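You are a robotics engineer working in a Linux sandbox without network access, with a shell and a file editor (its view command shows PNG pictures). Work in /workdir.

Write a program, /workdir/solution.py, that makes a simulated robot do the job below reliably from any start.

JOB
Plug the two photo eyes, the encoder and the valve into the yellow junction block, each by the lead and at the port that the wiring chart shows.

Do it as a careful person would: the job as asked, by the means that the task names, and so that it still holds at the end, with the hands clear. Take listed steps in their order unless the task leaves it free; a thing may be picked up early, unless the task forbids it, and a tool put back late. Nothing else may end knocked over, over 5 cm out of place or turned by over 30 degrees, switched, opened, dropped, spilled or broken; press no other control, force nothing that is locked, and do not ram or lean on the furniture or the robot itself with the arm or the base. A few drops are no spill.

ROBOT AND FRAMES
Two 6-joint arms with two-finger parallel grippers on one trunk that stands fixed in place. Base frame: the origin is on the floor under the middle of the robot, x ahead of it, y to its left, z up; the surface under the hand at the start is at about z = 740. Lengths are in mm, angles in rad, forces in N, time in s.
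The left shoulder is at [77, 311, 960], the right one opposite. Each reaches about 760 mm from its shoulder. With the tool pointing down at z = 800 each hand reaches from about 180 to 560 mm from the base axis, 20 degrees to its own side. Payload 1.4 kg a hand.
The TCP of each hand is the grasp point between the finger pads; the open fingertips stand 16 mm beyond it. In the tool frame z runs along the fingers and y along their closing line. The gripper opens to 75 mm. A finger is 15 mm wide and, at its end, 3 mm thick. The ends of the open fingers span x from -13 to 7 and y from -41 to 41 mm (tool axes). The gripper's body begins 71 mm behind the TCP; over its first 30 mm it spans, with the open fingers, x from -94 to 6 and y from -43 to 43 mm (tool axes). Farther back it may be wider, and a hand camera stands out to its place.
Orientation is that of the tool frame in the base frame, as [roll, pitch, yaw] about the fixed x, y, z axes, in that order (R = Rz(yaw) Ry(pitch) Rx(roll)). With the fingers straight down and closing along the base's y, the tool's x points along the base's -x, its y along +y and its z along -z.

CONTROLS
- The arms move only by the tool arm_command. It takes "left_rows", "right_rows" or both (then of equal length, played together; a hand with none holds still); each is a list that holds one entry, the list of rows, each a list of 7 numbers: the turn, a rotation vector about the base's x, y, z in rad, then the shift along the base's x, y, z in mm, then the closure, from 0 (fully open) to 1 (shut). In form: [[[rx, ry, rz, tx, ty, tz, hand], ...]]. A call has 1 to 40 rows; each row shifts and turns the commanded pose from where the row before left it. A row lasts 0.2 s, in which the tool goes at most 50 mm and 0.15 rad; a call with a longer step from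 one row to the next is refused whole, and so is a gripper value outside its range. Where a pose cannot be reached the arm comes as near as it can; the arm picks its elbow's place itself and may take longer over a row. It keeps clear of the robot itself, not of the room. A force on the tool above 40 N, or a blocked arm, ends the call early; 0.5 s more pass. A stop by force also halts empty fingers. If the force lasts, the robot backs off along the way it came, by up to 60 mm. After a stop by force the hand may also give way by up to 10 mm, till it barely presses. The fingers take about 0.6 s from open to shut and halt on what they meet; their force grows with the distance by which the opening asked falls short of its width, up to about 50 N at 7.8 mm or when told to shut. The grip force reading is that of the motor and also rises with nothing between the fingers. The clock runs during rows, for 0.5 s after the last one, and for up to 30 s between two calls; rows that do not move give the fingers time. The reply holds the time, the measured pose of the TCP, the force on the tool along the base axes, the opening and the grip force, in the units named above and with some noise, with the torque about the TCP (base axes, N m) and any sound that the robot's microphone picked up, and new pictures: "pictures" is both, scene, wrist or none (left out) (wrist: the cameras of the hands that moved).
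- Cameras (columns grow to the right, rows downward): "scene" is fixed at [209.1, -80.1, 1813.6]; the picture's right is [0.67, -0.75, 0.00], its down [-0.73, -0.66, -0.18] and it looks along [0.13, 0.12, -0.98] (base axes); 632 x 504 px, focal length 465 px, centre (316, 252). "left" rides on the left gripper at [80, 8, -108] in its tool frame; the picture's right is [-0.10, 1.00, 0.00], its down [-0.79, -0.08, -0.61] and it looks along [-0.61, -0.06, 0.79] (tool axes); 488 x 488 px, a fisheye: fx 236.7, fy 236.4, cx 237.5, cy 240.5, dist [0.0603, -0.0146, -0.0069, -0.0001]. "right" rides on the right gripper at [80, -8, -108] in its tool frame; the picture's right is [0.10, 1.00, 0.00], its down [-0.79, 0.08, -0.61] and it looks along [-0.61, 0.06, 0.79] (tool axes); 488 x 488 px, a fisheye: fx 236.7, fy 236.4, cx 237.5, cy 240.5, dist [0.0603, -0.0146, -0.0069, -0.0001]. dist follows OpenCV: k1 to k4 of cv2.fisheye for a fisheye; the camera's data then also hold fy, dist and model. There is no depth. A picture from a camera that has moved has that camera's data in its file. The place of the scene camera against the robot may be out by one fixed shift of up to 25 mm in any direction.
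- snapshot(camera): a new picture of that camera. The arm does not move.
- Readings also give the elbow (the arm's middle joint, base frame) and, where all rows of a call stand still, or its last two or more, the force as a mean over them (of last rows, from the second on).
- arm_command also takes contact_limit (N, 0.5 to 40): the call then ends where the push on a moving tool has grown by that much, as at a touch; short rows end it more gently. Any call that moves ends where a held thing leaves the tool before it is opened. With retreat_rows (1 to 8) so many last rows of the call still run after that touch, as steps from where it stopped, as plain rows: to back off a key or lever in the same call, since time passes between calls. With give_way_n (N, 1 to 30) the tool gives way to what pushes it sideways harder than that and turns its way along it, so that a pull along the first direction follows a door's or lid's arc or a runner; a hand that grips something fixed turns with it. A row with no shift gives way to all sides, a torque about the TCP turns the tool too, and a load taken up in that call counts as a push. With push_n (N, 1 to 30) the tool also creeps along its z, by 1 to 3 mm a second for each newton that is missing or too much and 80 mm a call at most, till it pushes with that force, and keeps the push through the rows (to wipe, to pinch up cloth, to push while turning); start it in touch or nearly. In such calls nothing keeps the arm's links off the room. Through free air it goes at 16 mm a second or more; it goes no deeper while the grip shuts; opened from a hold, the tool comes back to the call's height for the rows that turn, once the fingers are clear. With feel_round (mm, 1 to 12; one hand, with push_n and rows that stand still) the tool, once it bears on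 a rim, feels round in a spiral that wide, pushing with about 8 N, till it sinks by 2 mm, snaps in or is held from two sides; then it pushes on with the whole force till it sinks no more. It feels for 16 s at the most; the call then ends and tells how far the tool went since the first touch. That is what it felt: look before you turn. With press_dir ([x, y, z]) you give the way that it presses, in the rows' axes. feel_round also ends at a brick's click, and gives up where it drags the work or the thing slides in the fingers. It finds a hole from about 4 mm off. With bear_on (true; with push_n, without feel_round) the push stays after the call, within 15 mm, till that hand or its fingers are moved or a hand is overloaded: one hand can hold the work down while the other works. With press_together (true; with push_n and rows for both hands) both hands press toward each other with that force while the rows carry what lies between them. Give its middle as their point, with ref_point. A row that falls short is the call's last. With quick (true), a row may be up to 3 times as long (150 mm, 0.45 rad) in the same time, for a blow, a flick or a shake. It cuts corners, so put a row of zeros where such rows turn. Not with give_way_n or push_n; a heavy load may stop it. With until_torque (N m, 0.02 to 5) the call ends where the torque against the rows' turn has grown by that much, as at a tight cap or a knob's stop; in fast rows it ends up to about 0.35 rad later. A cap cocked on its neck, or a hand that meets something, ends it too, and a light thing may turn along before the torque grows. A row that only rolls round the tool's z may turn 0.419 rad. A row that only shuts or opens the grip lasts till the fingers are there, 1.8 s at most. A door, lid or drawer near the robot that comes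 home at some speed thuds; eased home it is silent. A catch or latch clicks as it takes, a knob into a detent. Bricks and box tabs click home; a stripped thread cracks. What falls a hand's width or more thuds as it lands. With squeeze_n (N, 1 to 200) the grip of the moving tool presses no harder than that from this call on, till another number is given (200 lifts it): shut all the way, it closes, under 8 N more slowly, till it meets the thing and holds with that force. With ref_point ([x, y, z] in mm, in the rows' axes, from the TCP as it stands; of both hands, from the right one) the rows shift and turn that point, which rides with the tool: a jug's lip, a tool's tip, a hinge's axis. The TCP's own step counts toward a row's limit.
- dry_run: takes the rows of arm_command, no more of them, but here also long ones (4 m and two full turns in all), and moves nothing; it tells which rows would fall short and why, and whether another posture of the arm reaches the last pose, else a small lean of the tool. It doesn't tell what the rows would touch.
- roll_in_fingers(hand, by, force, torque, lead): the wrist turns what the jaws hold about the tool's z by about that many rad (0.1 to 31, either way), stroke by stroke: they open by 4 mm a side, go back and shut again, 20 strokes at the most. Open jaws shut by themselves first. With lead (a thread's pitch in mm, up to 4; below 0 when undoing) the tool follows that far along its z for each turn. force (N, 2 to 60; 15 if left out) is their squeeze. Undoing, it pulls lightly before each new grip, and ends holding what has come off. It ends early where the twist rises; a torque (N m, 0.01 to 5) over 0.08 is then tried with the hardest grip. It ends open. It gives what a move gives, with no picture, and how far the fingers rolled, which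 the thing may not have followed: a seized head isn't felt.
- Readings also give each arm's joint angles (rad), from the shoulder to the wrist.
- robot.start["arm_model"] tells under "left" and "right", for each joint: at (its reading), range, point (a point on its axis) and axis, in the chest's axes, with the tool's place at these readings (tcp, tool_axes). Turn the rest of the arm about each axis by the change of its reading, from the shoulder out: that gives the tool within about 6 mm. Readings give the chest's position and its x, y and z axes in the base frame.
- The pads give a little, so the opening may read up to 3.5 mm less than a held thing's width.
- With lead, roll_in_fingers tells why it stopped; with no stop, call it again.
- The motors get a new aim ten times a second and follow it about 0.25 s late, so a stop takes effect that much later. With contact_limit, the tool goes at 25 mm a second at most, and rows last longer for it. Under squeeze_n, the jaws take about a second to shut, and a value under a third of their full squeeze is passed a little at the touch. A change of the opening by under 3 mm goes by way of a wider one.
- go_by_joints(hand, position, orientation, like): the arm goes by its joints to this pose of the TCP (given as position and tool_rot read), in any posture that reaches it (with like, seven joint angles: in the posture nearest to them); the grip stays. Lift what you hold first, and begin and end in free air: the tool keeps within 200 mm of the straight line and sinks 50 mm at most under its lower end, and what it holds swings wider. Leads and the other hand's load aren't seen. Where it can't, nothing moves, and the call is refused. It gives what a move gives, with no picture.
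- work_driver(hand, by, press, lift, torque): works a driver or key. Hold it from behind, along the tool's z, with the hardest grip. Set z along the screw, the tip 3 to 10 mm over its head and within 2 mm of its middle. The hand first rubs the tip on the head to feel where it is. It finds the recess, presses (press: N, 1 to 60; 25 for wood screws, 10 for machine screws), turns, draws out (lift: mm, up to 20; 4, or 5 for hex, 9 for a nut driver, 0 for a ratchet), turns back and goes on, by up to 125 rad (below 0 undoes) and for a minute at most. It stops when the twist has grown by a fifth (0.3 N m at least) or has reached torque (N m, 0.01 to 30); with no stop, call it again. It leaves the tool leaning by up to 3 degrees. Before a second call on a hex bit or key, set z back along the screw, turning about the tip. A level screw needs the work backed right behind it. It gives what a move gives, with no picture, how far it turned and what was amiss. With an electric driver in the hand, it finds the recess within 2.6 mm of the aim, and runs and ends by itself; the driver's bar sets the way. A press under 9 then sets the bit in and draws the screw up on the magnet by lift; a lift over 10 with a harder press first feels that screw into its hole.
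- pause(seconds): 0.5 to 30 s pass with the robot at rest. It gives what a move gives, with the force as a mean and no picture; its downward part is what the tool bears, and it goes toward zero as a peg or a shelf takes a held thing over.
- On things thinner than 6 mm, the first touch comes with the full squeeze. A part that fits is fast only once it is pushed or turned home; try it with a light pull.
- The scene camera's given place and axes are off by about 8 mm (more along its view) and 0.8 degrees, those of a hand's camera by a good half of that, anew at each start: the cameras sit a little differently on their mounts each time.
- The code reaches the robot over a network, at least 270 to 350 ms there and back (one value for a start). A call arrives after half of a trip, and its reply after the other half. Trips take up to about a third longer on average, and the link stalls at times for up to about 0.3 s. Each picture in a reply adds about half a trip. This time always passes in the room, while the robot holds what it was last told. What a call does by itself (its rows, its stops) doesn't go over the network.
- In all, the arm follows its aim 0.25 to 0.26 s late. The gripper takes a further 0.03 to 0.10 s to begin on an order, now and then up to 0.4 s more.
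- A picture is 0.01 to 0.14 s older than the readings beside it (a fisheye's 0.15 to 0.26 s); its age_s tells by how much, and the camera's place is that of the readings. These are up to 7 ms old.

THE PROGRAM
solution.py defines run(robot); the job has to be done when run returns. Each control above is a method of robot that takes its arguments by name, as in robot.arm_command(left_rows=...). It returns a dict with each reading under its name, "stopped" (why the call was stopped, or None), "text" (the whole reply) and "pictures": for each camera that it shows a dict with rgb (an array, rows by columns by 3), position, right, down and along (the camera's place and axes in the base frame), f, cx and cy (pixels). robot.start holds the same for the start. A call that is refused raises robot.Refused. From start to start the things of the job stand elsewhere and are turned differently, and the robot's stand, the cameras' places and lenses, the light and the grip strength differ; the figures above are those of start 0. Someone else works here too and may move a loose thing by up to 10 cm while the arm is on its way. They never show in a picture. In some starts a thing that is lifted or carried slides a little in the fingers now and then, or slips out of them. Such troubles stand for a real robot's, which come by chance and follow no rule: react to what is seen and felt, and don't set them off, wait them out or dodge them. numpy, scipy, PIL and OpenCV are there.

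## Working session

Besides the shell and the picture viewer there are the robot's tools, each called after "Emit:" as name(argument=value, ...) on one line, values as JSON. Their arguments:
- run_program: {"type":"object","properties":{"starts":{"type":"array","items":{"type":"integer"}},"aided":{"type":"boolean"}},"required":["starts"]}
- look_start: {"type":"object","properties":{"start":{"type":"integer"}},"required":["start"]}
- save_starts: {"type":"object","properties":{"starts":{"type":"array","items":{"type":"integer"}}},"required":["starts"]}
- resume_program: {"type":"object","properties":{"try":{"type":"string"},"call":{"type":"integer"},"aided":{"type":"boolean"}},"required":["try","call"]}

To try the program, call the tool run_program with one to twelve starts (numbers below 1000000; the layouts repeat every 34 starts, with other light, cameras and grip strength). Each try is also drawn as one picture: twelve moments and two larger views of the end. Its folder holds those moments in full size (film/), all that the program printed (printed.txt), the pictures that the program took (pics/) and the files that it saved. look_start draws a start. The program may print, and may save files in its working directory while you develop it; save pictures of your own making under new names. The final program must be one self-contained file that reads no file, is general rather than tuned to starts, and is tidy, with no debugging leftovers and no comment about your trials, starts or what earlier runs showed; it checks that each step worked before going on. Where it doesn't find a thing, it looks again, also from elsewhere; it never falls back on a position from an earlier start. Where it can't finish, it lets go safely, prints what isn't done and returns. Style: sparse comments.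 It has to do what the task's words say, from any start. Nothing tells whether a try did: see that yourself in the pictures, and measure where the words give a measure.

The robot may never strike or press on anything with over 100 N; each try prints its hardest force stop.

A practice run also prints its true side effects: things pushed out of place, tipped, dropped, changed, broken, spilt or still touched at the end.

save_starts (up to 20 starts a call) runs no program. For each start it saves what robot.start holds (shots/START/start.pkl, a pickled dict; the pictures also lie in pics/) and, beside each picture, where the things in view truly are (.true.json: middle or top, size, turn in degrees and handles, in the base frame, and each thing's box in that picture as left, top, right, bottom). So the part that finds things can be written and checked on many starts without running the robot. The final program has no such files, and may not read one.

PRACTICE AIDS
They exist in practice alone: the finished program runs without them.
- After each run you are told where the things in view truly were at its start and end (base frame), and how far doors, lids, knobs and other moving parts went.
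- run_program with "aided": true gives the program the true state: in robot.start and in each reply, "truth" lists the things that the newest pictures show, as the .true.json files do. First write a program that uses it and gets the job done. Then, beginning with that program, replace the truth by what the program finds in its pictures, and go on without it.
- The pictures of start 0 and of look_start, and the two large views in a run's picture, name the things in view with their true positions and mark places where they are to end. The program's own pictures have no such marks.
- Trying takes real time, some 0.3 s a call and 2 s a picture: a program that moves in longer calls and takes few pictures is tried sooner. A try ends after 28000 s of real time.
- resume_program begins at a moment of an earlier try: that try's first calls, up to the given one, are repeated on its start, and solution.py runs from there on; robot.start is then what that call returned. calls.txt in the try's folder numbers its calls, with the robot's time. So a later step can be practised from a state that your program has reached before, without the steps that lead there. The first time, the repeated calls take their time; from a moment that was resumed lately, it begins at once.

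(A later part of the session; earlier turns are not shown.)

View /workdir/runs/016_start0/film.png

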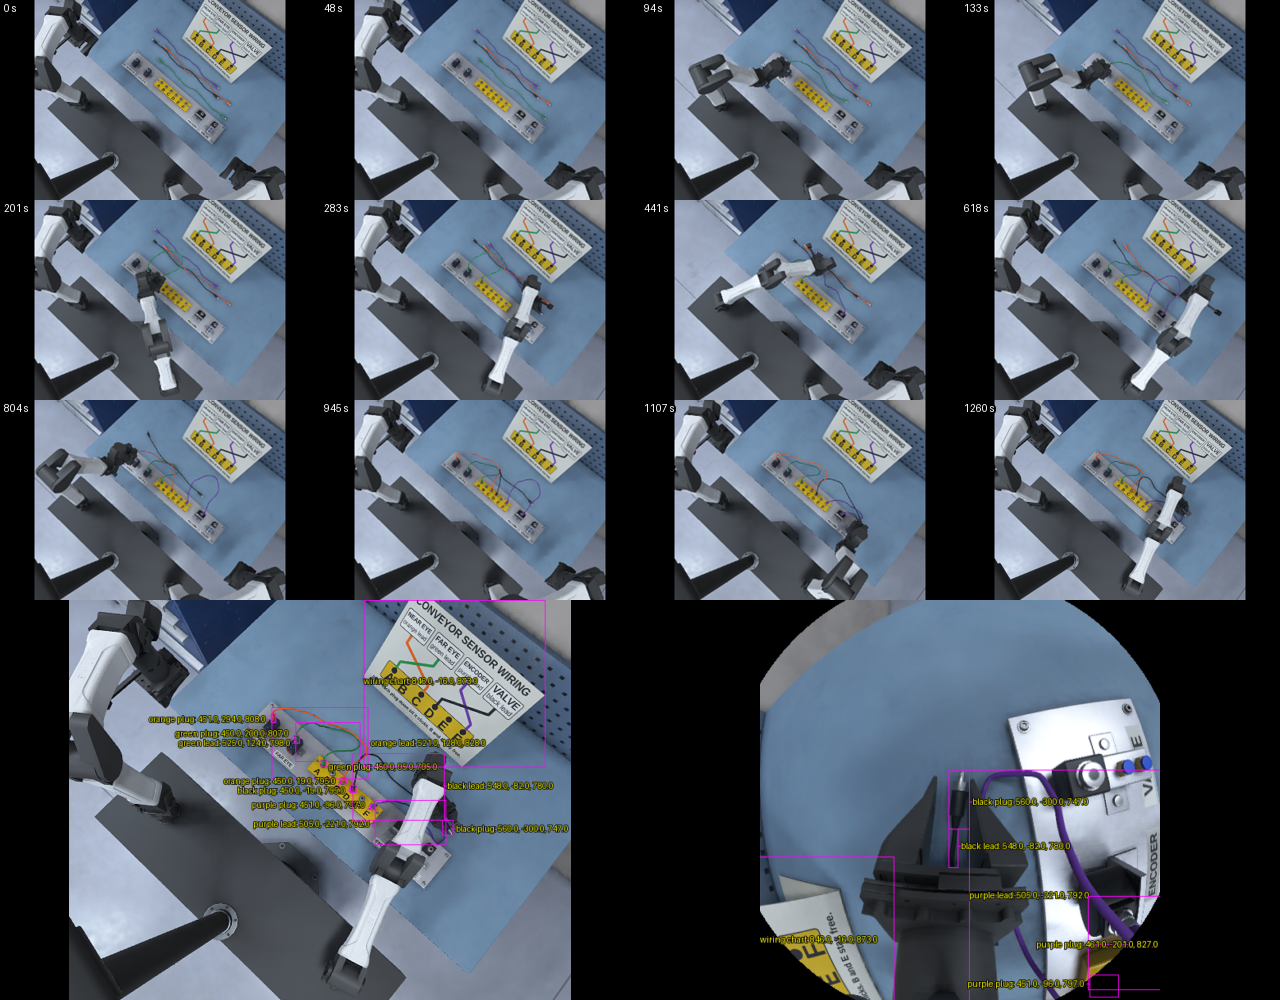

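```bash
cd /workdir && ls && wc -l src/* && cat build.sh && cat src/a_head.py src/b_cam.py src/c_model.py
```

```text
__pycache__
build.sh
dev
pics
runs
shots
solution.py
src
start0
view
   45 src/a_head.py
   61 src/b_cam.py
  223 src/c_model.py
   40 src/d_plate.py
   90 src/e_see.py
   99 src/e_spot.py
   64 src/f_kin.py
  128 src/g_arm.py
  141 src/h_plan.py
  301 src/j_job.py
 1192 total
#!/bin/bash
# build.sh [dev|final] [extra file]
cd /workdir
if [ "$1" = final ]; then cat src/*.py | grep -v '# dev$' > solution.py; else cat src/a_head.py dev/devlog.py $(ls src/*.py | grep -v a_head) $2 > solution.py; fi
python3 -m py_compile solution.py && wc -l solution.py
"""Wires two photo eyes, an encoder and a valve to the junction block."""
import copy
from collections import namedtuple

import cv2
import numpy as np
from scipy.optimize import least_squares
from scipy.spatial.transform import Rotation

X, Y, Z = np.eye(3)
BENCH_Z = 740
Plug = namedtuple('Plug', 'centre tip score')


class Trouble(Exception):
    """A step did not work out."""


def turn(v):
    return Rotation.from_rotvec(np.asarray(v, float)).as_matrix()


def rotvec(R):
    return Rotation.from_matrix(R).as_rotvec()


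def norm(v):
    return np.linalg.norm(v, axis=-1)


def unit(v):
    v = np.asarray(v, float)
    return v / (norm(v)[..., None] + 1e-12)


def heading(degrees):
    a = np.radians(degrees)
    return np.stack([np.cos(a), np.sin(a), np.zeros_like(a)], -1)


def pitched(azimuth, pitch):
    """Tool axes for fingers raised from straight down by pitch, toward azimuth (degrees)."""
    return turn(Z * np.radians(azimuth)) @ turn(-Y * np.radians(pitch)) @ np.diag([-1., 1, -1])


class Camera:
    def __init__(self, picture):
        self.rgb = picture['rgb']
        self.image = self.rgb.astype(np.float32)
        self.t = np.array(picture['position'], float)
        self.R = Rotation.from_matrix(np.c_[picture['right'], picture['down'], picture['along']]).as_matrix()
        self.f = np.array([picture['f'], picture.get('fy', picture['f'])])
        self.c = np.array([picture['cx'], picture['cy']], float)
        self.k = np.array(picture['dist'], float)
        self.hidden, self.tones = np.zeros(self.rgb.shape[:2], np.uint8), {}

    def at(self, R, t):
        cam = copy.copy(self)
        cam.R, cam.t = R, np.array(t, float)
        return cam

    def within(self, R, t):
        """This camera in the frame that has axes R and origin t."""
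        return self.at(R.T @ self.R, (self.t - t) @ R)

    def moved(self, x, pivot):
        """This camera after the world has shifted by x[:3] and turned by x[3:] about pivot."""
        Q = turn(x[3:])
        return self.within(Q, pivot + x[:3] - Q @ pivot)

    def without(self, shapes):
        """This camera with the convex shapes (lists of corners) hidden too."""
        cam = copy.copy(self)
        cam.hidden, cam.tones = self.hidden.copy(), {}
        for corners in shapes:
            if ((corners - self.t) @ self.R[:, 2] > 0).all():
                cv2.fillConvexPoly(cam.hidden, cv2.convexHull(self.project(corners).round().astype(np.int32)), 1)
        return cam

    def stretch(self, angle):
        a, k = angle * angle, self.k
        return 1 + a * (k[0] + a * (k[1] + a * (k[2] + a * k[3])))

    def project(self, P):
        v = (np.asarray(P, float) - self.t) @ self.R
        r = np.hypot(v[..., 0], v[..., 1]) + 1e-12
        angle = np.minimum(np.arctan2(r, v[..., 2]), 1.5)
        return v[..., :2] * (angle * self.stretch(angle) / r)[..., None] * self.f + self.c

    def shows(self, uv, margin=5):
        inside = (uv > margin).all(-1) & (uv < np.array(self.rgb.shape[1::-1]) - margin).all(-1)
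        return inside & (norm(uv - self.c) < 265 - margin)

    def ray(self, uv):
        m = (np.asarray(uv, float) - self.c) / self.f
        r = norm(m) + 1e-12
        angle = r
        for _ in range(6):
            angle = r / self.stretch(angle)
        return np.concatenate([m * (np.sin(angle) / r)[..., None], np.cos(angle)[..., None]], -1) @ self.R.T

    def at_height(self, uv, z):
        v = self.ray(uv)
        return self.t + v * ((z - self.t[2]) / v[..., 2])[..., None]


# colour of each material: log brightness, log blue/red, log green/magenta
LOOKS = dict(unknown=(0, 0, 0), table=(-.1, .42, .03), steel=(0, .03, 0), yellow=(0, -1.3, .5), navy=(-.95, .4, 0),
             black=(-1.1, 0, 0), red=(-.5, -1, -.55), blue=(-.2, 1.1, -.1), label=(.25, 0, 0), brass=(-.2, -.7, .15),
             hole=(-.8, 0, 0), green=(-.3, .35, .6), orange=(-.05, -1.2, -.1), purple=(-.5, .5, -.6))
MATS = list(LOOKS)
LOOK = np.array([LOOKS[m] for m in MATS], float)
SPREAD = np.array([.35, .12, .08])


def features(rgb):
    l = np.log(rgb.astype(np.float32) + 15)
    r, g, b = l[..., 0], l[..., 1], l[..., 2]
    return np.stack([np.log(rgb.astype(np.float32).mean(-1) + 15), b - r, g - (r + b) / 2], -1)


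def sample(img, uv):
    shape = uv.shape[:-1]
    uv = uv.reshape(-1, 2).astype(np.float32)
    n = len(uv)
    uv = np.concatenate([uv, np.zeros((512 - n % 512, 2), np.float32)]).reshape(-1, 512, 2)
    out = cv2.remap(img, uv[..., 0], uv[..., 1], cv2.INTER_LINEAR, borderMode=cv2.BORDER_REPLICATE)
    return out.reshape(-1, *img.shape[2:])[:n].reshape(*shape, *img.shape[2:])


class Box:
    def __init__(self, mat, x, y, z):
        self.mat, self.lo, self.hi = MATS.index(mat), np.array([x[0], y[0], z[0]], float), np.array([x[1], y[1], z[1]], float)

    def hit(self, o, d):
        a, b = (self.lo - o) / d, (self.hi - o) / d
        near = np.minimum(a, b)
        t = near.max(1)
        return np.where((t < np.maximum(a, b).min(1)) & (t > 0), t, np.inf), near.argmax(1)

    def edges(self, eye, counts):
        P, T = [], []
        for k in range(3):
            n = counts[k]
            i, j = (k + 1) % 3, (k + 2) % 3
            for a in (self.lo, self.hi) if n else ():
                for b in (self.lo, self.hi):
                    p = np.empty((n, 3))
                    p[:, k] = np.linspace(self.lo[k] + 1.5, self.hi[k] - 1.5, n + 2)[1:-1]
                    p[:, i], p[:, j] = a[i], b[j]
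                    P.append(p)
                    T.append(np.tile(np.eye(3)[k], (n, 1)))
        return np.vstack(P), np.vstack(T)

    def counts(self):
        return [0 if s < 5 else int(min(s / 2.5, 14 + s / 6)) for s in self.hi - self.lo]


class Cyl:
    def __init__(self, mat, axis, centre, r, span, r_end=None):
        self.mat, self.k, self.r, self.span = MATS.index(mat), axis, r, span
        self.ij = [i for i in range(3) if i != axis]
        self.c = np.array(centre, float)
        self.taper = 0 if r_end is None else (r_end - r) / (span[1] - span[0])
        self.lo, self.hi = np.insert(self.c - r, axis, span[0]), np.insert(self.c + r, axis, span[1])

    def radius(self, along):
        return self.r + self.taper * (along - self.span[0])

    def hit(self, o, d):
        q, e, r, s = o[self.ij] - self.c, d[:, self.ij], self.radius(o[self.k]), self.taper * d[:, self.k]
        a, b = (e * e).sum(1) - s * s, e @ q - s * r
        disc = b * b - a * (q @ q - r * r)
        root = np.sqrt(np.maximum(disc, 0))
        ends = (np.array(self.span)[:, None] - o[self.k]) / d[:, self.k]
        side, cap = (-b - root) / a, ends.min(0)
        t = np.maximum(side, cap)
        ok = (disc > 0) & (t < np.minimum((root - b) / a, ends.max(0))) & (t > 0)
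        return np.where(ok, t, np.inf), (cap > side).astype(int)

    def edges(self, eye, counts):
        n, m = counts
        q = eye[self.ij] - self.c
        graze = np.arctan2(q[1], q[0]) + np.array([-1, 1]) * np.arccos(np.clip(self.radius(eye[self.k]) / (np.hypot(*q) + 1e-9), -1, 1))
        ring = (np.arange(n) + .5) * 2 * np.pi / n + graze[0]
        ang = np.r_[ring, ring, np.repeat(graze, m)]
        out = np.c_[np.cos(ang), np.sin(ang)]
        P, T = np.zeros((2, len(ang), 3))
        P[:, self.k] = np.r_[np.repeat(self.span, n), np.tile(np.linspace(*self.span, m + 2)[1:-1], 2)]
        P[:, self.ij] = self.c + self.radius(P[:, self.k, None]) * out
        T[:2 * n, self.ij] = out[:2 * n, ::-1] * [-1, 1]
        T[2 * n:, self.ij] = self.taper * out[2 * n:]
        T[2 * n:, self.k] = 1
        return P, T

    def counts(self):
        h = self.span[1] - self.span[0]
        return int(self.density * (6 + 2 * self.r)), 0 if h < 3 else int(self.density * h / 1.5)

    density = 1


def corners(lo, hi):
    return np.stack(np.meshgrid(*np.c_[lo, hi]), -1).reshape(-1, 3)


def cast(solids, o, d):
    d = np.where(np.abs(d) < 1e-9, 1e-9, d)
    t, mat, face = np.full(len(d), np.inf), np.zeros(len(d), int), np.full(len(d), -1)
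    for i, s in enumerate(solids):
        ts, f = s.hit(o, d)
        m = ts < t
        t[m], mat[m], face[m] = ts[m], s.mat, 3 * i + f[m]
    return t, mat, face


class Outline:
    """The edges of a model that a camera sees, with the change of colour across each."""

    def __init__(self, cam, solids, plain=(), hidden=None, counts=None):
        counts = counts or [s.counts() for s in solids]
        P, T = map(np.vstack, zip(*[s.edges(cam.t, c) for s, c in zip(solids, counts)]))
        uv = cam.project(P)
        tang = cam.project(P + .5 * T) - uv
        size = norm(tang)
        n = np.c_[tang[:, 1], -tang[:, 0]] / (size[:, None] + 1e-9)
        idx = np.flatnonzero(cam.shows(uv) & (size > .08))
        if hidden is not None:
            idx = idx[sample(hidden, uv[idx]) == 0]
        P, uv, n, size = P[idx], uv[idx], n[idx], size[idx]
        everything = list(solids) + list(plain)
        dist = norm(P - cam.t)
        seen = cast(everything, cam.t, (P - cam.t) / dist[:, None])[0] > dist - .3
        (_, m0, f0), (_, m1, f1), (_, m2, f2), (_, m3, f3) = (cast(everything, cam.t, cam.ray(uv + k * n)) for k in (-1.6, -.15, .15, 1.6))
        diff = (LOOK[m3] - LOOK[m0]) / SPREAD
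        strength = norm(diff)
        signed = strength > np.where((m0 > 0) & (m3 > 0), 1, 2.5)
        ok = seen & (f1 != f2) & (f0 != f3) & (m0 == m1) & (m2 == m3)
        self.weight = (np.where(signed, np.minimum(strength / 3, 1), np.where(m0 == m3, .2, .5)) * np.minimum(size * 3, 1))[ok]
        self.axis = (diff / (strength[:, None] + 1e-9) / SPREAD * signed[:, None])[ok]
        self.expect = np.where(signed, np.clip(strength, 1.5, 5), 1.5)[ok]
        self.idx, self.P, self.n, self.signed = idx[ok], P[ok], n[ok], signed[ok]

    def response(self, step):
        """How well colour steps (points, ..., 3) match the expected ones, from 0 to 1."""
        shape = (-1,) + (1,) * (step.ndim - 2)
        along = np.maximum((step * self.axis.reshape(*shape, 3)).sum(-1), 0)
        s = np.where(self.signed.reshape(shape), along, norm(step / SPREAD))
        return np.tanh(s / (.6 * self.expect.reshape(shape)))

    def match(self, cam, reach):
        """Pixel positions of the picture's edges next to the model's, and how sure each is."""
        uv = cam.project(self.P)
        s = np.arange(-reach - 2.5, reach + 2.51, .5)
        at = uv[:, None] + s[:, None] * self.n[:, None]
        side = self.n[:, None, ::-1] * [.7, -.7]
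        rgb = sum(sample(cam.image, at + k * side) for k in (-1, 0, 1)) / 3
        f = features(rgb)
        rows = np.arange(len(uv))
        grad = norm(rgb[:, 6:-4] - rgb[:, 4:-6])
        resp = self.response(f[:, 8:-2] - f[:, 2:-8])
        s = s[5:-5]
        peak = np.zeros(grad.shape, bool)
        peak[:, 1:-1] = (grad[:, 1:-1] >= grad[:, :-2]) & (grad[:, 1:-1] > grad[:, 2:])
        score = peak * resp * np.exp(-.5 * (s / reach) ** 2) * (grad / (grad.max(1, keepdims=True) + 1e-6)) ** .3
        k = np.clip(score.argmax(1), 1, len(s) - 2)
        a, b, c = grad[rows, k - 1], grad[rows, k], grad[rows, k + 1]
        shift = s[k] + .25 * np.clip((a - c) / np.minimum(a - 2 * b + c, -1e-6), -1, 1)
        return uv + shift[:, None] * self.n, resp[rows, k] * peak[rows, k]


def jacobian(cam, P, pivot):
    uv = cam.project(P)
    moves = [np.broadcast_to(e, P.shape) for e in np.eye(3)] + [np.cross(e, P - pivot) for e in np.eye(3)]
    return uv, np.stack([(cam.project(P + m * h) - uv) / h for m, h in zip(moves, [.1] * 3 + [1e-3] * 3)], -1)


def climb(score, spread, tries):
    """The values within the spread that score best, by cross-entropy search."""
    rng = np.random.default_rng(0)
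    mean, cov = np.zeros(len(spread)), np.diag(spread ** 2)
    for _ in range(7):
        guesses = mean + rng.standard_normal((tries, len(spread))) @ np.linalg.cholesky(cov).T
        best = guesses[np.argsort(-score(guesses, cov))[:tries // 40]]
        mean, cov = best.mean(0), np.cov(best.T) * 1.3 + np.diag(spread ** 2) * 1e-4
    return mean


def search(cam, outline, pivot, spread):
    """The camera that lays the outline best on the picture, within the given spread."""
    pick = np.random.default_rng(0).choice(len(outline.P), min(350, len(outline.P)), False, outline.weight / outline.weight.sum())
    part = copy.copy(outline)
    for name in ('P', 'n', 'axis', 'expect', 'signed', 'weight'):
        setattr(part, name, getattr(outline, name)[pick])
    uv, J = jacobian(cam, part.P, pivot)
    f = features(cam.rgb)

    def score(x, cov):
        blur = float(np.clip(np.median(np.sqrt(np.einsum('nik,kl,nil->n', J, cov, J))) / 4, 1, 5))
        smooth = cv2.GaussianBlur(f, (0, 0), blur)
        at, off = uv[:, None] + (J @ x.T).transpose(0, 2, 1), part.n[:, None] * blur
        step = sample(smooth, at + off) - sample(smooth, at - off)
        return part.weight @ part.response(step * .8) / part.weight.sum() - .003 * ((x / spread) ** 2).sum(1)

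    return cam.moved(climb(score, spread, 1500), pivot)


def refine(cam, make_outline, pivot, spread, reaches=(5, 3, 2, 1.5)):
    """Fits the camera to the picture's edges. Returns it, the share of edges found and its covariance."""
    total = np.zeros(6)
    for reach in reaches:
        outline = make_outline(cam)
        if len(outline.P) < 30:
            return cam, 0., np.diag(spread ** 2)
        found, sure = outline.match(cam, reach)
        uv, J = jacobian(cam, outline.P, pivot)
        A, b = np.einsum('ni,nik->nk', outline.n, J), ((found - uv) * outline.n).sum(1)
        x = np.zeros(6)
        for scale in np.geomspace(reach * .6, max(.45, reach * .15), 6):
            r = b - A @ x
            w = outline.weight * sure / (1 + (r / scale) ** 2) ** 2
            H = (A.T * w) @ A + np.diag(1 / spread ** 2)
            x = np.linalg.solve(H, (A.T * w) @ b - total / spread ** 2)
        total += x
        cam = cam.moved(x, pivot)
    share = outline.weight @ (sure * (np.abs(b - A @ x) < .9)) / outline.weight.sum()
    return cam, share, np.linalg.inv(H)
```

```bash
cd /workdir && cat src/f_kin.py src/g_arm.py src/h_plan.py
```

```text
class Chain:
    """Kinematics of one arm."""

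    def __init__(self, start, side):
        model = start['arm_model'][side]
        axes, origin = np.array(start['chest axes'], float), np.array(start['chest position'], float)
        self.real = np.flatnonzero(norm(np.array(model['axis'], float)) > .5)
        self.home = np.array(model['at'])[self.real]
        self.low, self.high = np.array(model['range'])[self.real].T + [[.1], [-.1]]
        self.low[2], self.high[3] = max(self.low[2], .5), min(self.high[3], 1.38)
        self.points = np.array(model['point'])[self.real] @ axes + origin
        self.axes = unit(np.array(model['axis'])[self.real] @ axes)
        self.tcp = np.array(model['tcp']) @ axes + origin
        self.tool = Rotation.from_matrix((np.array(model['tool_axes']) @ axes).T).as_matrix()

    def corrected(self, offsets, R, origin):
        """This chain with offsets added to its joint readings, in the frame that has axes R and this origin."""
        chain = copy.copy(self)
        chain.home, chain.axes, chain.tool = self.home - offsets, self.axes @ R, R.T @ self.tool
        chain.points, chain.tcp = (self.points - origin) @ R, (self.tcp - origin) @ R
        return chain

    def forward(self, q):
        """TCP, tool axes, Jacobian and joint places, for any number of postures."""
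        q = np.asarray(q, float)
        angle = (q - self.home)[..., None, None]
        cross = np.cross(np.eye(3), self.axes[:, None])
        turns = np.eye(3) + np.sin(angle) * cross + (1 - np.cos(angle)) * (cross @ cross)
        R, t = np.broadcast_to(np.eye(3), q.shape[:-1] + (3, 3)), 0
        axes, joints = [], []
        for k, point in enumerate(self.points):
            axes.append(R @ self.axes[k])
            joints.append(R @ point + t)
            R = R @ turns[..., k, :, :]
            t = joints[-1] - R @ point
        p, axes, joints = R @ self.tcp + t, np.stack(axes, -2), np.stack(joints, -2)
        J = np.concatenate([np.cross(axes, p[..., None, :] - joints), axes], -1).swapaxes(-1, -2)
        return p, R @ self.tool, J, joints

    def solve(self, p, R, seed=None, rounds=40):
        """Postures for any number of poses, and whether each is within easy reach."""
        q = np.broadcast_to(self.home if seed is None else seed, np.shape(p)[:-1] + (6,))
        weight = np.array([1, 1, 1, 200, 200, 200.])
        for _ in range(rounds):
            at, axes, J, _ = self.forward(q)
            off = rotvec((R @ axes.swapaxes(-1, -2)).reshape(-1, 3, 3)).reshape(at.shape)
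            error = np.concatenate([p - at, off], -1) * weight
            if norm(error).max(initial=0) < .02:
                break
            Jt = J.swapaxes(-1, -2) * weight
            step = np.linalg.solve(Jt @ Jt.swapaxes(-1, -2) + 100 * np.eye(6), Jt @ error[..., None])[..., 0]
            q = np.clip(q + step * np.minimum(1, .4 / (np.abs(step).max(-1, keepdims=True) + 1e-9)), self.low, self.high)
        return q, norm(error) < 1

    def nearest(self, p, R, seed):
        """Postures that reach the positions, with the tool as near to its axes as the joints allow."""
        q = self.solve(p, R, seed)[0]
        for _ in range(3):
            at, _, J, _ = self.forward(q)
            q[..., :3] += np.clip(np.linalg.solve(J[..., :3, :3], (p - at)[..., None])[..., 0], -.05, .05)
            q = np.clip(q, self.low - .05, self.high + .05)
        return q


STIFFNESS = np.array([250, 250, 300, 11, 11, 11]) * 1e3  # of the joints, N mm / rad


def hand_balls(width):
    """Balls that fill the hand: x, y, z in the tool frame and radius. The first two are the fingertips."""
    finger = [(0, 2, 11, 5), (-2, 3.5, -2, 6), (-16, 3.5, -4, 5), (-2, 7, -22, 8), (-30, 7, -22, 7), (-8, 12, -50, 12), (-48, 12, -50, 12)]
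    fingers = [(x, side * (y + width / 2), z, r) for x, y, z, r in finger for side in (1, -1)]
    body = [(-44 + 40 * x, 36 * y, z, 10) for x, y, _ in heading(np.arange(0, 360, 30.)) for z in (-80, -110, -145)]
    return np.array(fingers + body + [(80, 0, -108, 28), (40, 0, -115, 22), (-44, 0, -190, 45)])


def place_balls(p, R, width):
    balls = hand_balls(width)
    return p[..., None, :] + balls[:, :3] @ R.swapaxes(-1, -2), balls[:, 3]


class Arm:
    """One arm. Its poses are in the plate's frame, as far as that is known."""

    def __init__(self, robot, side, origin):
        self.robot, self.side, self.sign = robot, side, 1 if side == 'left' else -1
        self.reply, self.heard, self.width = robot.start, '', 75
        self.chain = Chain(robot.start, side)
        self.true = self.chain.corrected(0, np.eye(3), origin)
        self.eye = Camera(robot.start['pictures'][side]).within(*self.reading[::-1])
        self.rest = self.chain.solve(np.array([260, 462. * self.sign, 975]), pitched(0, 0))[0]
        self.sightings = []

    def read(self, name):
        return self.reply[f'{self.side}_{name}']

    @property
    def reading(self):
        return np.array(self.read('position')), Rotation.from_euler('xyz', self.read('tool_rot')).as_matrix()

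    @property
    def q(self):
        q = np.array(self.read('joint angles'))[self.chain.real]
        (p, R), (at, axes, J, _) = self.reading, self.chain.forward(q)
        weight = np.array([1, 1, 1, 200, 200, 200.])
        return q + np.linalg.lstsq(J * weight[:, None], np.r_[p - at, rotvec(R @ axes.T)] * weight, 1e-2)[0]

    @property
    def pose(self):
        return self.true.forward(self.q)[:2]

    def send(self, steps, **options):
        rows = [[*map(float, step), 1 - self.width / 75] for step in steps]
        for k in range(0, len(rows), 40):
            self.reply = self.robot.arm_command(**{self.side + '_rows': [rows[k:k + 40]]}, **options)
            count_call(self)  # dev
            self.heard += ' '.join(line for line in self.reply['text'].splitlines() if line.startswith('heard'))
            if self.reply['stopped']:
                raise Trouble(f'the {self.side} arm stopped: {self.reply["stopped"]}')

    def grip(self, width):
        self.width = width
        self.send(np.zeros((3, 6)))

    def play(self, path, speed=45, start=None):
        """Moves through the postures, counted from the given one or from where the arm stands."""
        path = np.vstack([self.q if start is None else start, *path])
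        fine = np.vstack([np.linspace(a, b, 20, endpoint=False) for a, b in zip(path, path[1:])] + [path[-1]])
        p, R = self.chain.forward(fine)[:2]
        cost = np.max([norm(np.diff(p, axis=0)) / speed, norm(rotvec(R[1:] @ R[:-1].swapaxes(1, 2))) / .003 / speed,
                       np.abs(np.diff(fine, axis=0)).max(1) / .13], 0)
        total = np.r_[0, np.cumsum(cost + 1e-9)]
        at = np.linspace(0, total[-1], int(total[-1]) + 2)
        p, R = self.chain.forward(np.stack([np.interp(at, total, joint) for joint in fine.T], -1))[:2]
        self.send(np.c_[rotvec(R[1:] @ R[:-1].swapaxes(1, 2)), np.diff(p, axis=0)])

    def line(self, p, R, speed=20):
        at, axes = self.pose
        share = np.linspace(0, 1, 2 + int(norm(p - at) / 25))[1:, None]
        self.play(self.true.nearest(at + share * (p - at), turn(share * rotvec(R @ axes.T)) @ axes, self.q), speed)

    def shift(self, by, speed=20):
        p, R = self.pose
        self.line(p + by, R, speed)

    def travel(self, goal, speed=45, height=170):
        """Goes to a posture by way of free air."""
        ends = np.array([self.q, goal])
        p, R = self.true.forward(ends)[:2]
        centres, radii = place_balls(p, R, self.width)
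        rise = np.maximum(height - (centres[..., 2] - radii).min(1), 0)
        self.play([*self.true.solve(p + rise[:, None] * Z, R, ends)[0], goal], speed)

    def loaded(self, q, force):
        """The posture to ask for so that the soft arm stands at q and presses with this force."""
        return q + force @ self.true.forward(q)[2][:3] / STIFFNESS

    def look(self):
        self.send(np.zeros((1, 6)), pictures='wrist')
        return self.camera()

    def camera(self):
        cam = Camera(self.reply['pictures'][self.side]).at(self.eye.R, self.eye.t)
        cam.hidden = hand_mask(cam, max(self.read('grip_width'), 0))
        p, R = self.pose
        return cam.at(R @ self.eye.R, p + R @ self.eye.t)

    def tool(self, cam):
        """The pose of the tool that carries this camera."""
        R = cam.R @ self.eye.R.T
        return cam.t - R @ self.eye.t, R


def calibrate(arms, guess):
    """Fits the plate's place and turn and the joints' offsets to all sightings of the plate."""
    def chains(x):
        return [arm.chain.corrected(offsets, turn(Z * x[3]), x[:3]) for arm, offsets in zip(arms, x[4:].reshape(2, 6))]

    def misfit(x):
        parts = [[(x[2] - BENCH_Z) / 2], x[4:] / .03]
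        for arm, chain in zip(arms, chains(x)):
            if arm.sightings:
                q, p, R = map(np.array, zip(*arm.sightings))
                at, axes = chain.forward(q)[:2]
                parts += [(at - p).ravel() / 2, rotvec(axes @ R.swapaxes(1, 2)).ravel() / .01]
        return np.concatenate(parts)

    x = least_squares(misfit, guess, loss='soft_l1', f_scale=2, x_scale=np.r_[np.ones(3), np.full(13, .003)], max_nfev=12).x
    for arm, chain in zip(arms, chains(x)):
        arm.true = chain
    return x


PAD = np.array([-2., 0, 9])  # where a held plug's axis crosses the pads
SLANT = 57  # degrees between the fingers and a plug that is to go into a socket
SLANTS = [SLANT, 70, 85, 100, 115]
SEAT = 15  # height of a seated plug's centre over its socket
Grasp = namedtuple('Grasp', 'arm slant flip lean cost', defaults=[0])
Rest = namedtuple('Rest', 'centre tip lean')


def grasp_pose(centre, tip, slant, flip, lean):
    """TCP, tool axes and the way out for holding a lying plug. The fingers stand at slant to the plug,
    with the camera on the tip's side if flip is 1, and the hand leans about the plug's axis."""
    slant, flip, lean = np.radians(slant)[..., None], np.asarray(flip)[..., None], np.radians(lean)[..., None]
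    side = unit(np.cross(Z, tip))
    down = np.cross(side, tip) * np.cos(lean) + side * np.sin(lean)
    x, z = np.sin(slant) * flip * tip - np.cos(slant) * down, np.cos(slant) * flip * tip + np.sin(slant) * down
    R = np.stack([x, np.cross(z, x), z], -1)
    reach = (((FINGER - PAD) @ R.swapaxes(-1, -2)) * down[..., None, :]).sum(-1).max(-1, keepdims=True)
    depth = (6.7 - 8 * np.abs(np.sin(lean))) / np.cos(lean)
    return centre - 4.5 * tip - R @ PAD + (depth - reach) * down, R, unit(R @ unit([82, 0, -117]) - down)


def combine(*values):
    return [grid.ravel() for grid in np.meshgrid(*values, indexing='ij')]


class Room:
    """What the hands must keep clear of."""

    def __init__(self):
        self.seated = {}

    @property
    def solids(self):
        return PLATE + [part for name, colour in self.seated.items() for part in plug_model(colour, SOCKETS[name] + SEAT * Z)[2:]]

    def stalks(self):
        """Lowest and highest corner of each seated plug with the stiff part of its cable."""
        return [(SOCKETS[name] - [9, 9, 0], SOCKETS[name] + [9, 9, 60]) for name in self.seated]

    def distance(self, P):
        lo, hi = np.array([(part.lo, part.hi) for part in PLATE if part.mat != MATS.index('hole')] + self.stalks()).swapaxes(0, 1)
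        return norm(np.maximum(np.maximum(lo - P[..., None, :], P[..., None, :] - hi), 0)).min(-1)

    def clearance(self, p, R, width):
        centres, radii = place_balls(p, R, width)
        gaps = self.distance(centres) - radii
        gaps[..., 6:] = np.minimum(gaps, centres[..., 2] - radii)[..., 6:]
        gaps[..., :14] += 9
        return gaps.min(-1)


def stance(room, arm, name):
    """The pose in which an arm holds a plug over a socket; None if that is out of its reach."""
    azimuths = np.arange(-70, 71, 5.)
    R = np.array([pitched(azimuth, SLANT) for azimuth in azimuths])
    p = SOCKETS[name] + (SEAT + 4.5) * Z - R @ PAD
    (low, ok), (q, fine) = (arm.true.solve(p + rise * Z, R) for rise in (0, 50))
    margin = np.minimum(np.minimum(low, q) - arm.true.low, arm.true.high - np.maximum(low, q)).min(1)
    cost = np.abs(azimuths) / 3 + 100 * np.maximum(.25 - margin, 0) + 3 * np.maximum(12 - room.clearance(p, R, 24), 0)
    cost[~(ok & fine)] = np.inf
    k = cost.argmin()
    return (p[k] + 50 * Z, R[k]) if cost[k] < 30 else None


def grasp_costs(room, arm, centre, tip, slant, flip, lean):
    p, R, out = grasp_pose(centre, tip, slant, flip, lean)
    cost = np.abs(lean) + 3 * np.maximum(np.abs(lean) - 25, 0) + 4 * np.maximum(14 - room.clearance(p, R, 22), 0)
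    go = np.flatnonzero(cost < 200)
    q, ok = arm.true.solve(p[go], R[go], rounds=25)
    go, q = go[ok], q[ok]
    ok = arm.true.solve(p[go] + 40 * out[go], R[go], q, 8)[1]
    margin = np.minimum(q - arm.true.low, arm.true.high - q).min(1)
    extra = np.full(len(cost), np.inf)
    extra[go[ok]] = 60 * np.maximum(.1 - margin[ok], 0)
    return cost + extra


def best_grasps(room, arms, plug, slants, flips):
    """The best grasp for each arm, slant and flip, best first."""
    found = []
    for arm in arms:
        slant, flip, lean = combine(slants, flips, np.arange(-55, 56, 5.))
        cost = grasp_costs(room, arm, plug.centre, plug.tip, slant, flip, lean) + np.abs(slant - 75) / 10
        best = cost.reshape(-1, 23).argmin(1) + 23 * np.arange(len(cost) // 23)
        found += [Grasp(arm, slant[k], flip[k], lean[k], cost[k]) for k in best if np.isfinite(cost[k])]
    return sorted(found, key=lambda grasp: grasp.cost)


def clutter(cams, colours, centres, tips):
    """What share of the bench around each lying plug other leads cover."""
    spots = np.array(patch(range(-40, 31, 10), range(-16, 17, 2)))
    P = centres[:, None] + spots[:, :1] * tips[:, None] + spots[:, 1:] * np.cross(Z, tips)[:, None]
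    P[..., 2] = 2
    values = np.array([np.max([sample(tone(cam, colour), cam.project(P)) for colour in colours], 0) for cam in cams])
    return (np.nan_to_num(np.fmin.reduce(values)) > .3).mean(1)


def resting_places(plug, cams, colours, anchor):
    """Places on the bench where the plug could be laid: centres, tips and costs."""
    x, y, bearing = combine([95, 115, 140, 175, 215], plug.centre[1] + np.arange(-250, 251, 50), np.arange(45, 121, 15.))
    centres = np.tile(np.c_[x, y, np.full(len(x), 7.)], (2, 1))
    tips = heading(np.r_[bearing, -bearing])
    tail = (plug.centre - 300 * plug.tip if anchor is None else anchor) * [1, 1, 0]
    swing, twist = (np.degrees(np.arccos(np.clip((tips * way).sum(1), -1, 1))) for way in (unit(centres - tail), plug.tip))
    cost = swing / 5 + twist / 10 + norm(centres - plug.centre) / 25 + np.maximum(250 - norm(centres - tail), 0) / 5
    cost += 200 * clutter(cams, colours, centres, tips)
    if anchor is not None:
        cost += np.maximum(norm(centres - tail) - 380, 0)
    keep = (swing < 75) & (twist < 120) & (np.abs(centres[:, 1]) < 480) & (cost < 70)
    return centres[keep], tips[keep], cost[keep]


def plan_pick(room, arms, inserting, plug, resting):
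    """A grasp of the plug and, unless it will do for the socket, where to set the plug down for a better one."""
    options = [(grasp.cost, grasp, None) for grasp in best_grasps(room, inserting, plug, [SLANT], [1])]
    if options and options[0][0] < 18:
        return options[0][1:]
    centres, tips, costs = resting()
    k, leans = combine(np.arange(len(costs)), np.arange(-20, 21, 10))
    centres, tips, costs = centres[k], tips[k], costs[k]

    def consider(grasps, totals):
        best = np.argsort(totals)[:80]
        for grasp in grasps[:5]:
            total = totals[best] + grasp_costs(room, grasp.arm, centres[best], tips[best], grasp.slant, grasp.flip, leans[best]) / 2
            k = best[total.argmin()]
            options.append((total.min() / 2 + grasp.cost / 2 + 8, grasp, Rest(centres[k], tips[k], leans[k])))

    for arm in inserting if len(costs) else ():
        consider(best_grasps(room, [arm], plug, SLANTS, [1]), costs + 1.5 * grasp_costs(room, arm, centres, tips, SLANT, 1, leans))
    if len(costs) and min([option[0] for option in options], default=np.inf) > 60:
        again = np.min([grasp_costs(room, arm, centres, tips, 85, 1, leans) for arm in inserting], 0)
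        others = [grasp for grasp in best_grasps(room, arms, plug, SLANTS, [1, -1]) if grasp.flip < 0 or grasp.arm not in inserting]
        consider(others, costs + again + 60)
    cost, grasp, rest = min(options, key=lambda option: option[0], default=(np.inf, None, None))
    log('plan', cost, grasp and grasp.arm.side, grasp and np.array(grasp[1:]), rest and np.r_[rest.centre[:2], np.degrees(np.arctan2(rest.tip[1], rest.tip[0])), rest.lean])  # dev
    if not np.isfinite(cost):
        raise Trouble('the plug is out of reach')
    return grasp, rest
```

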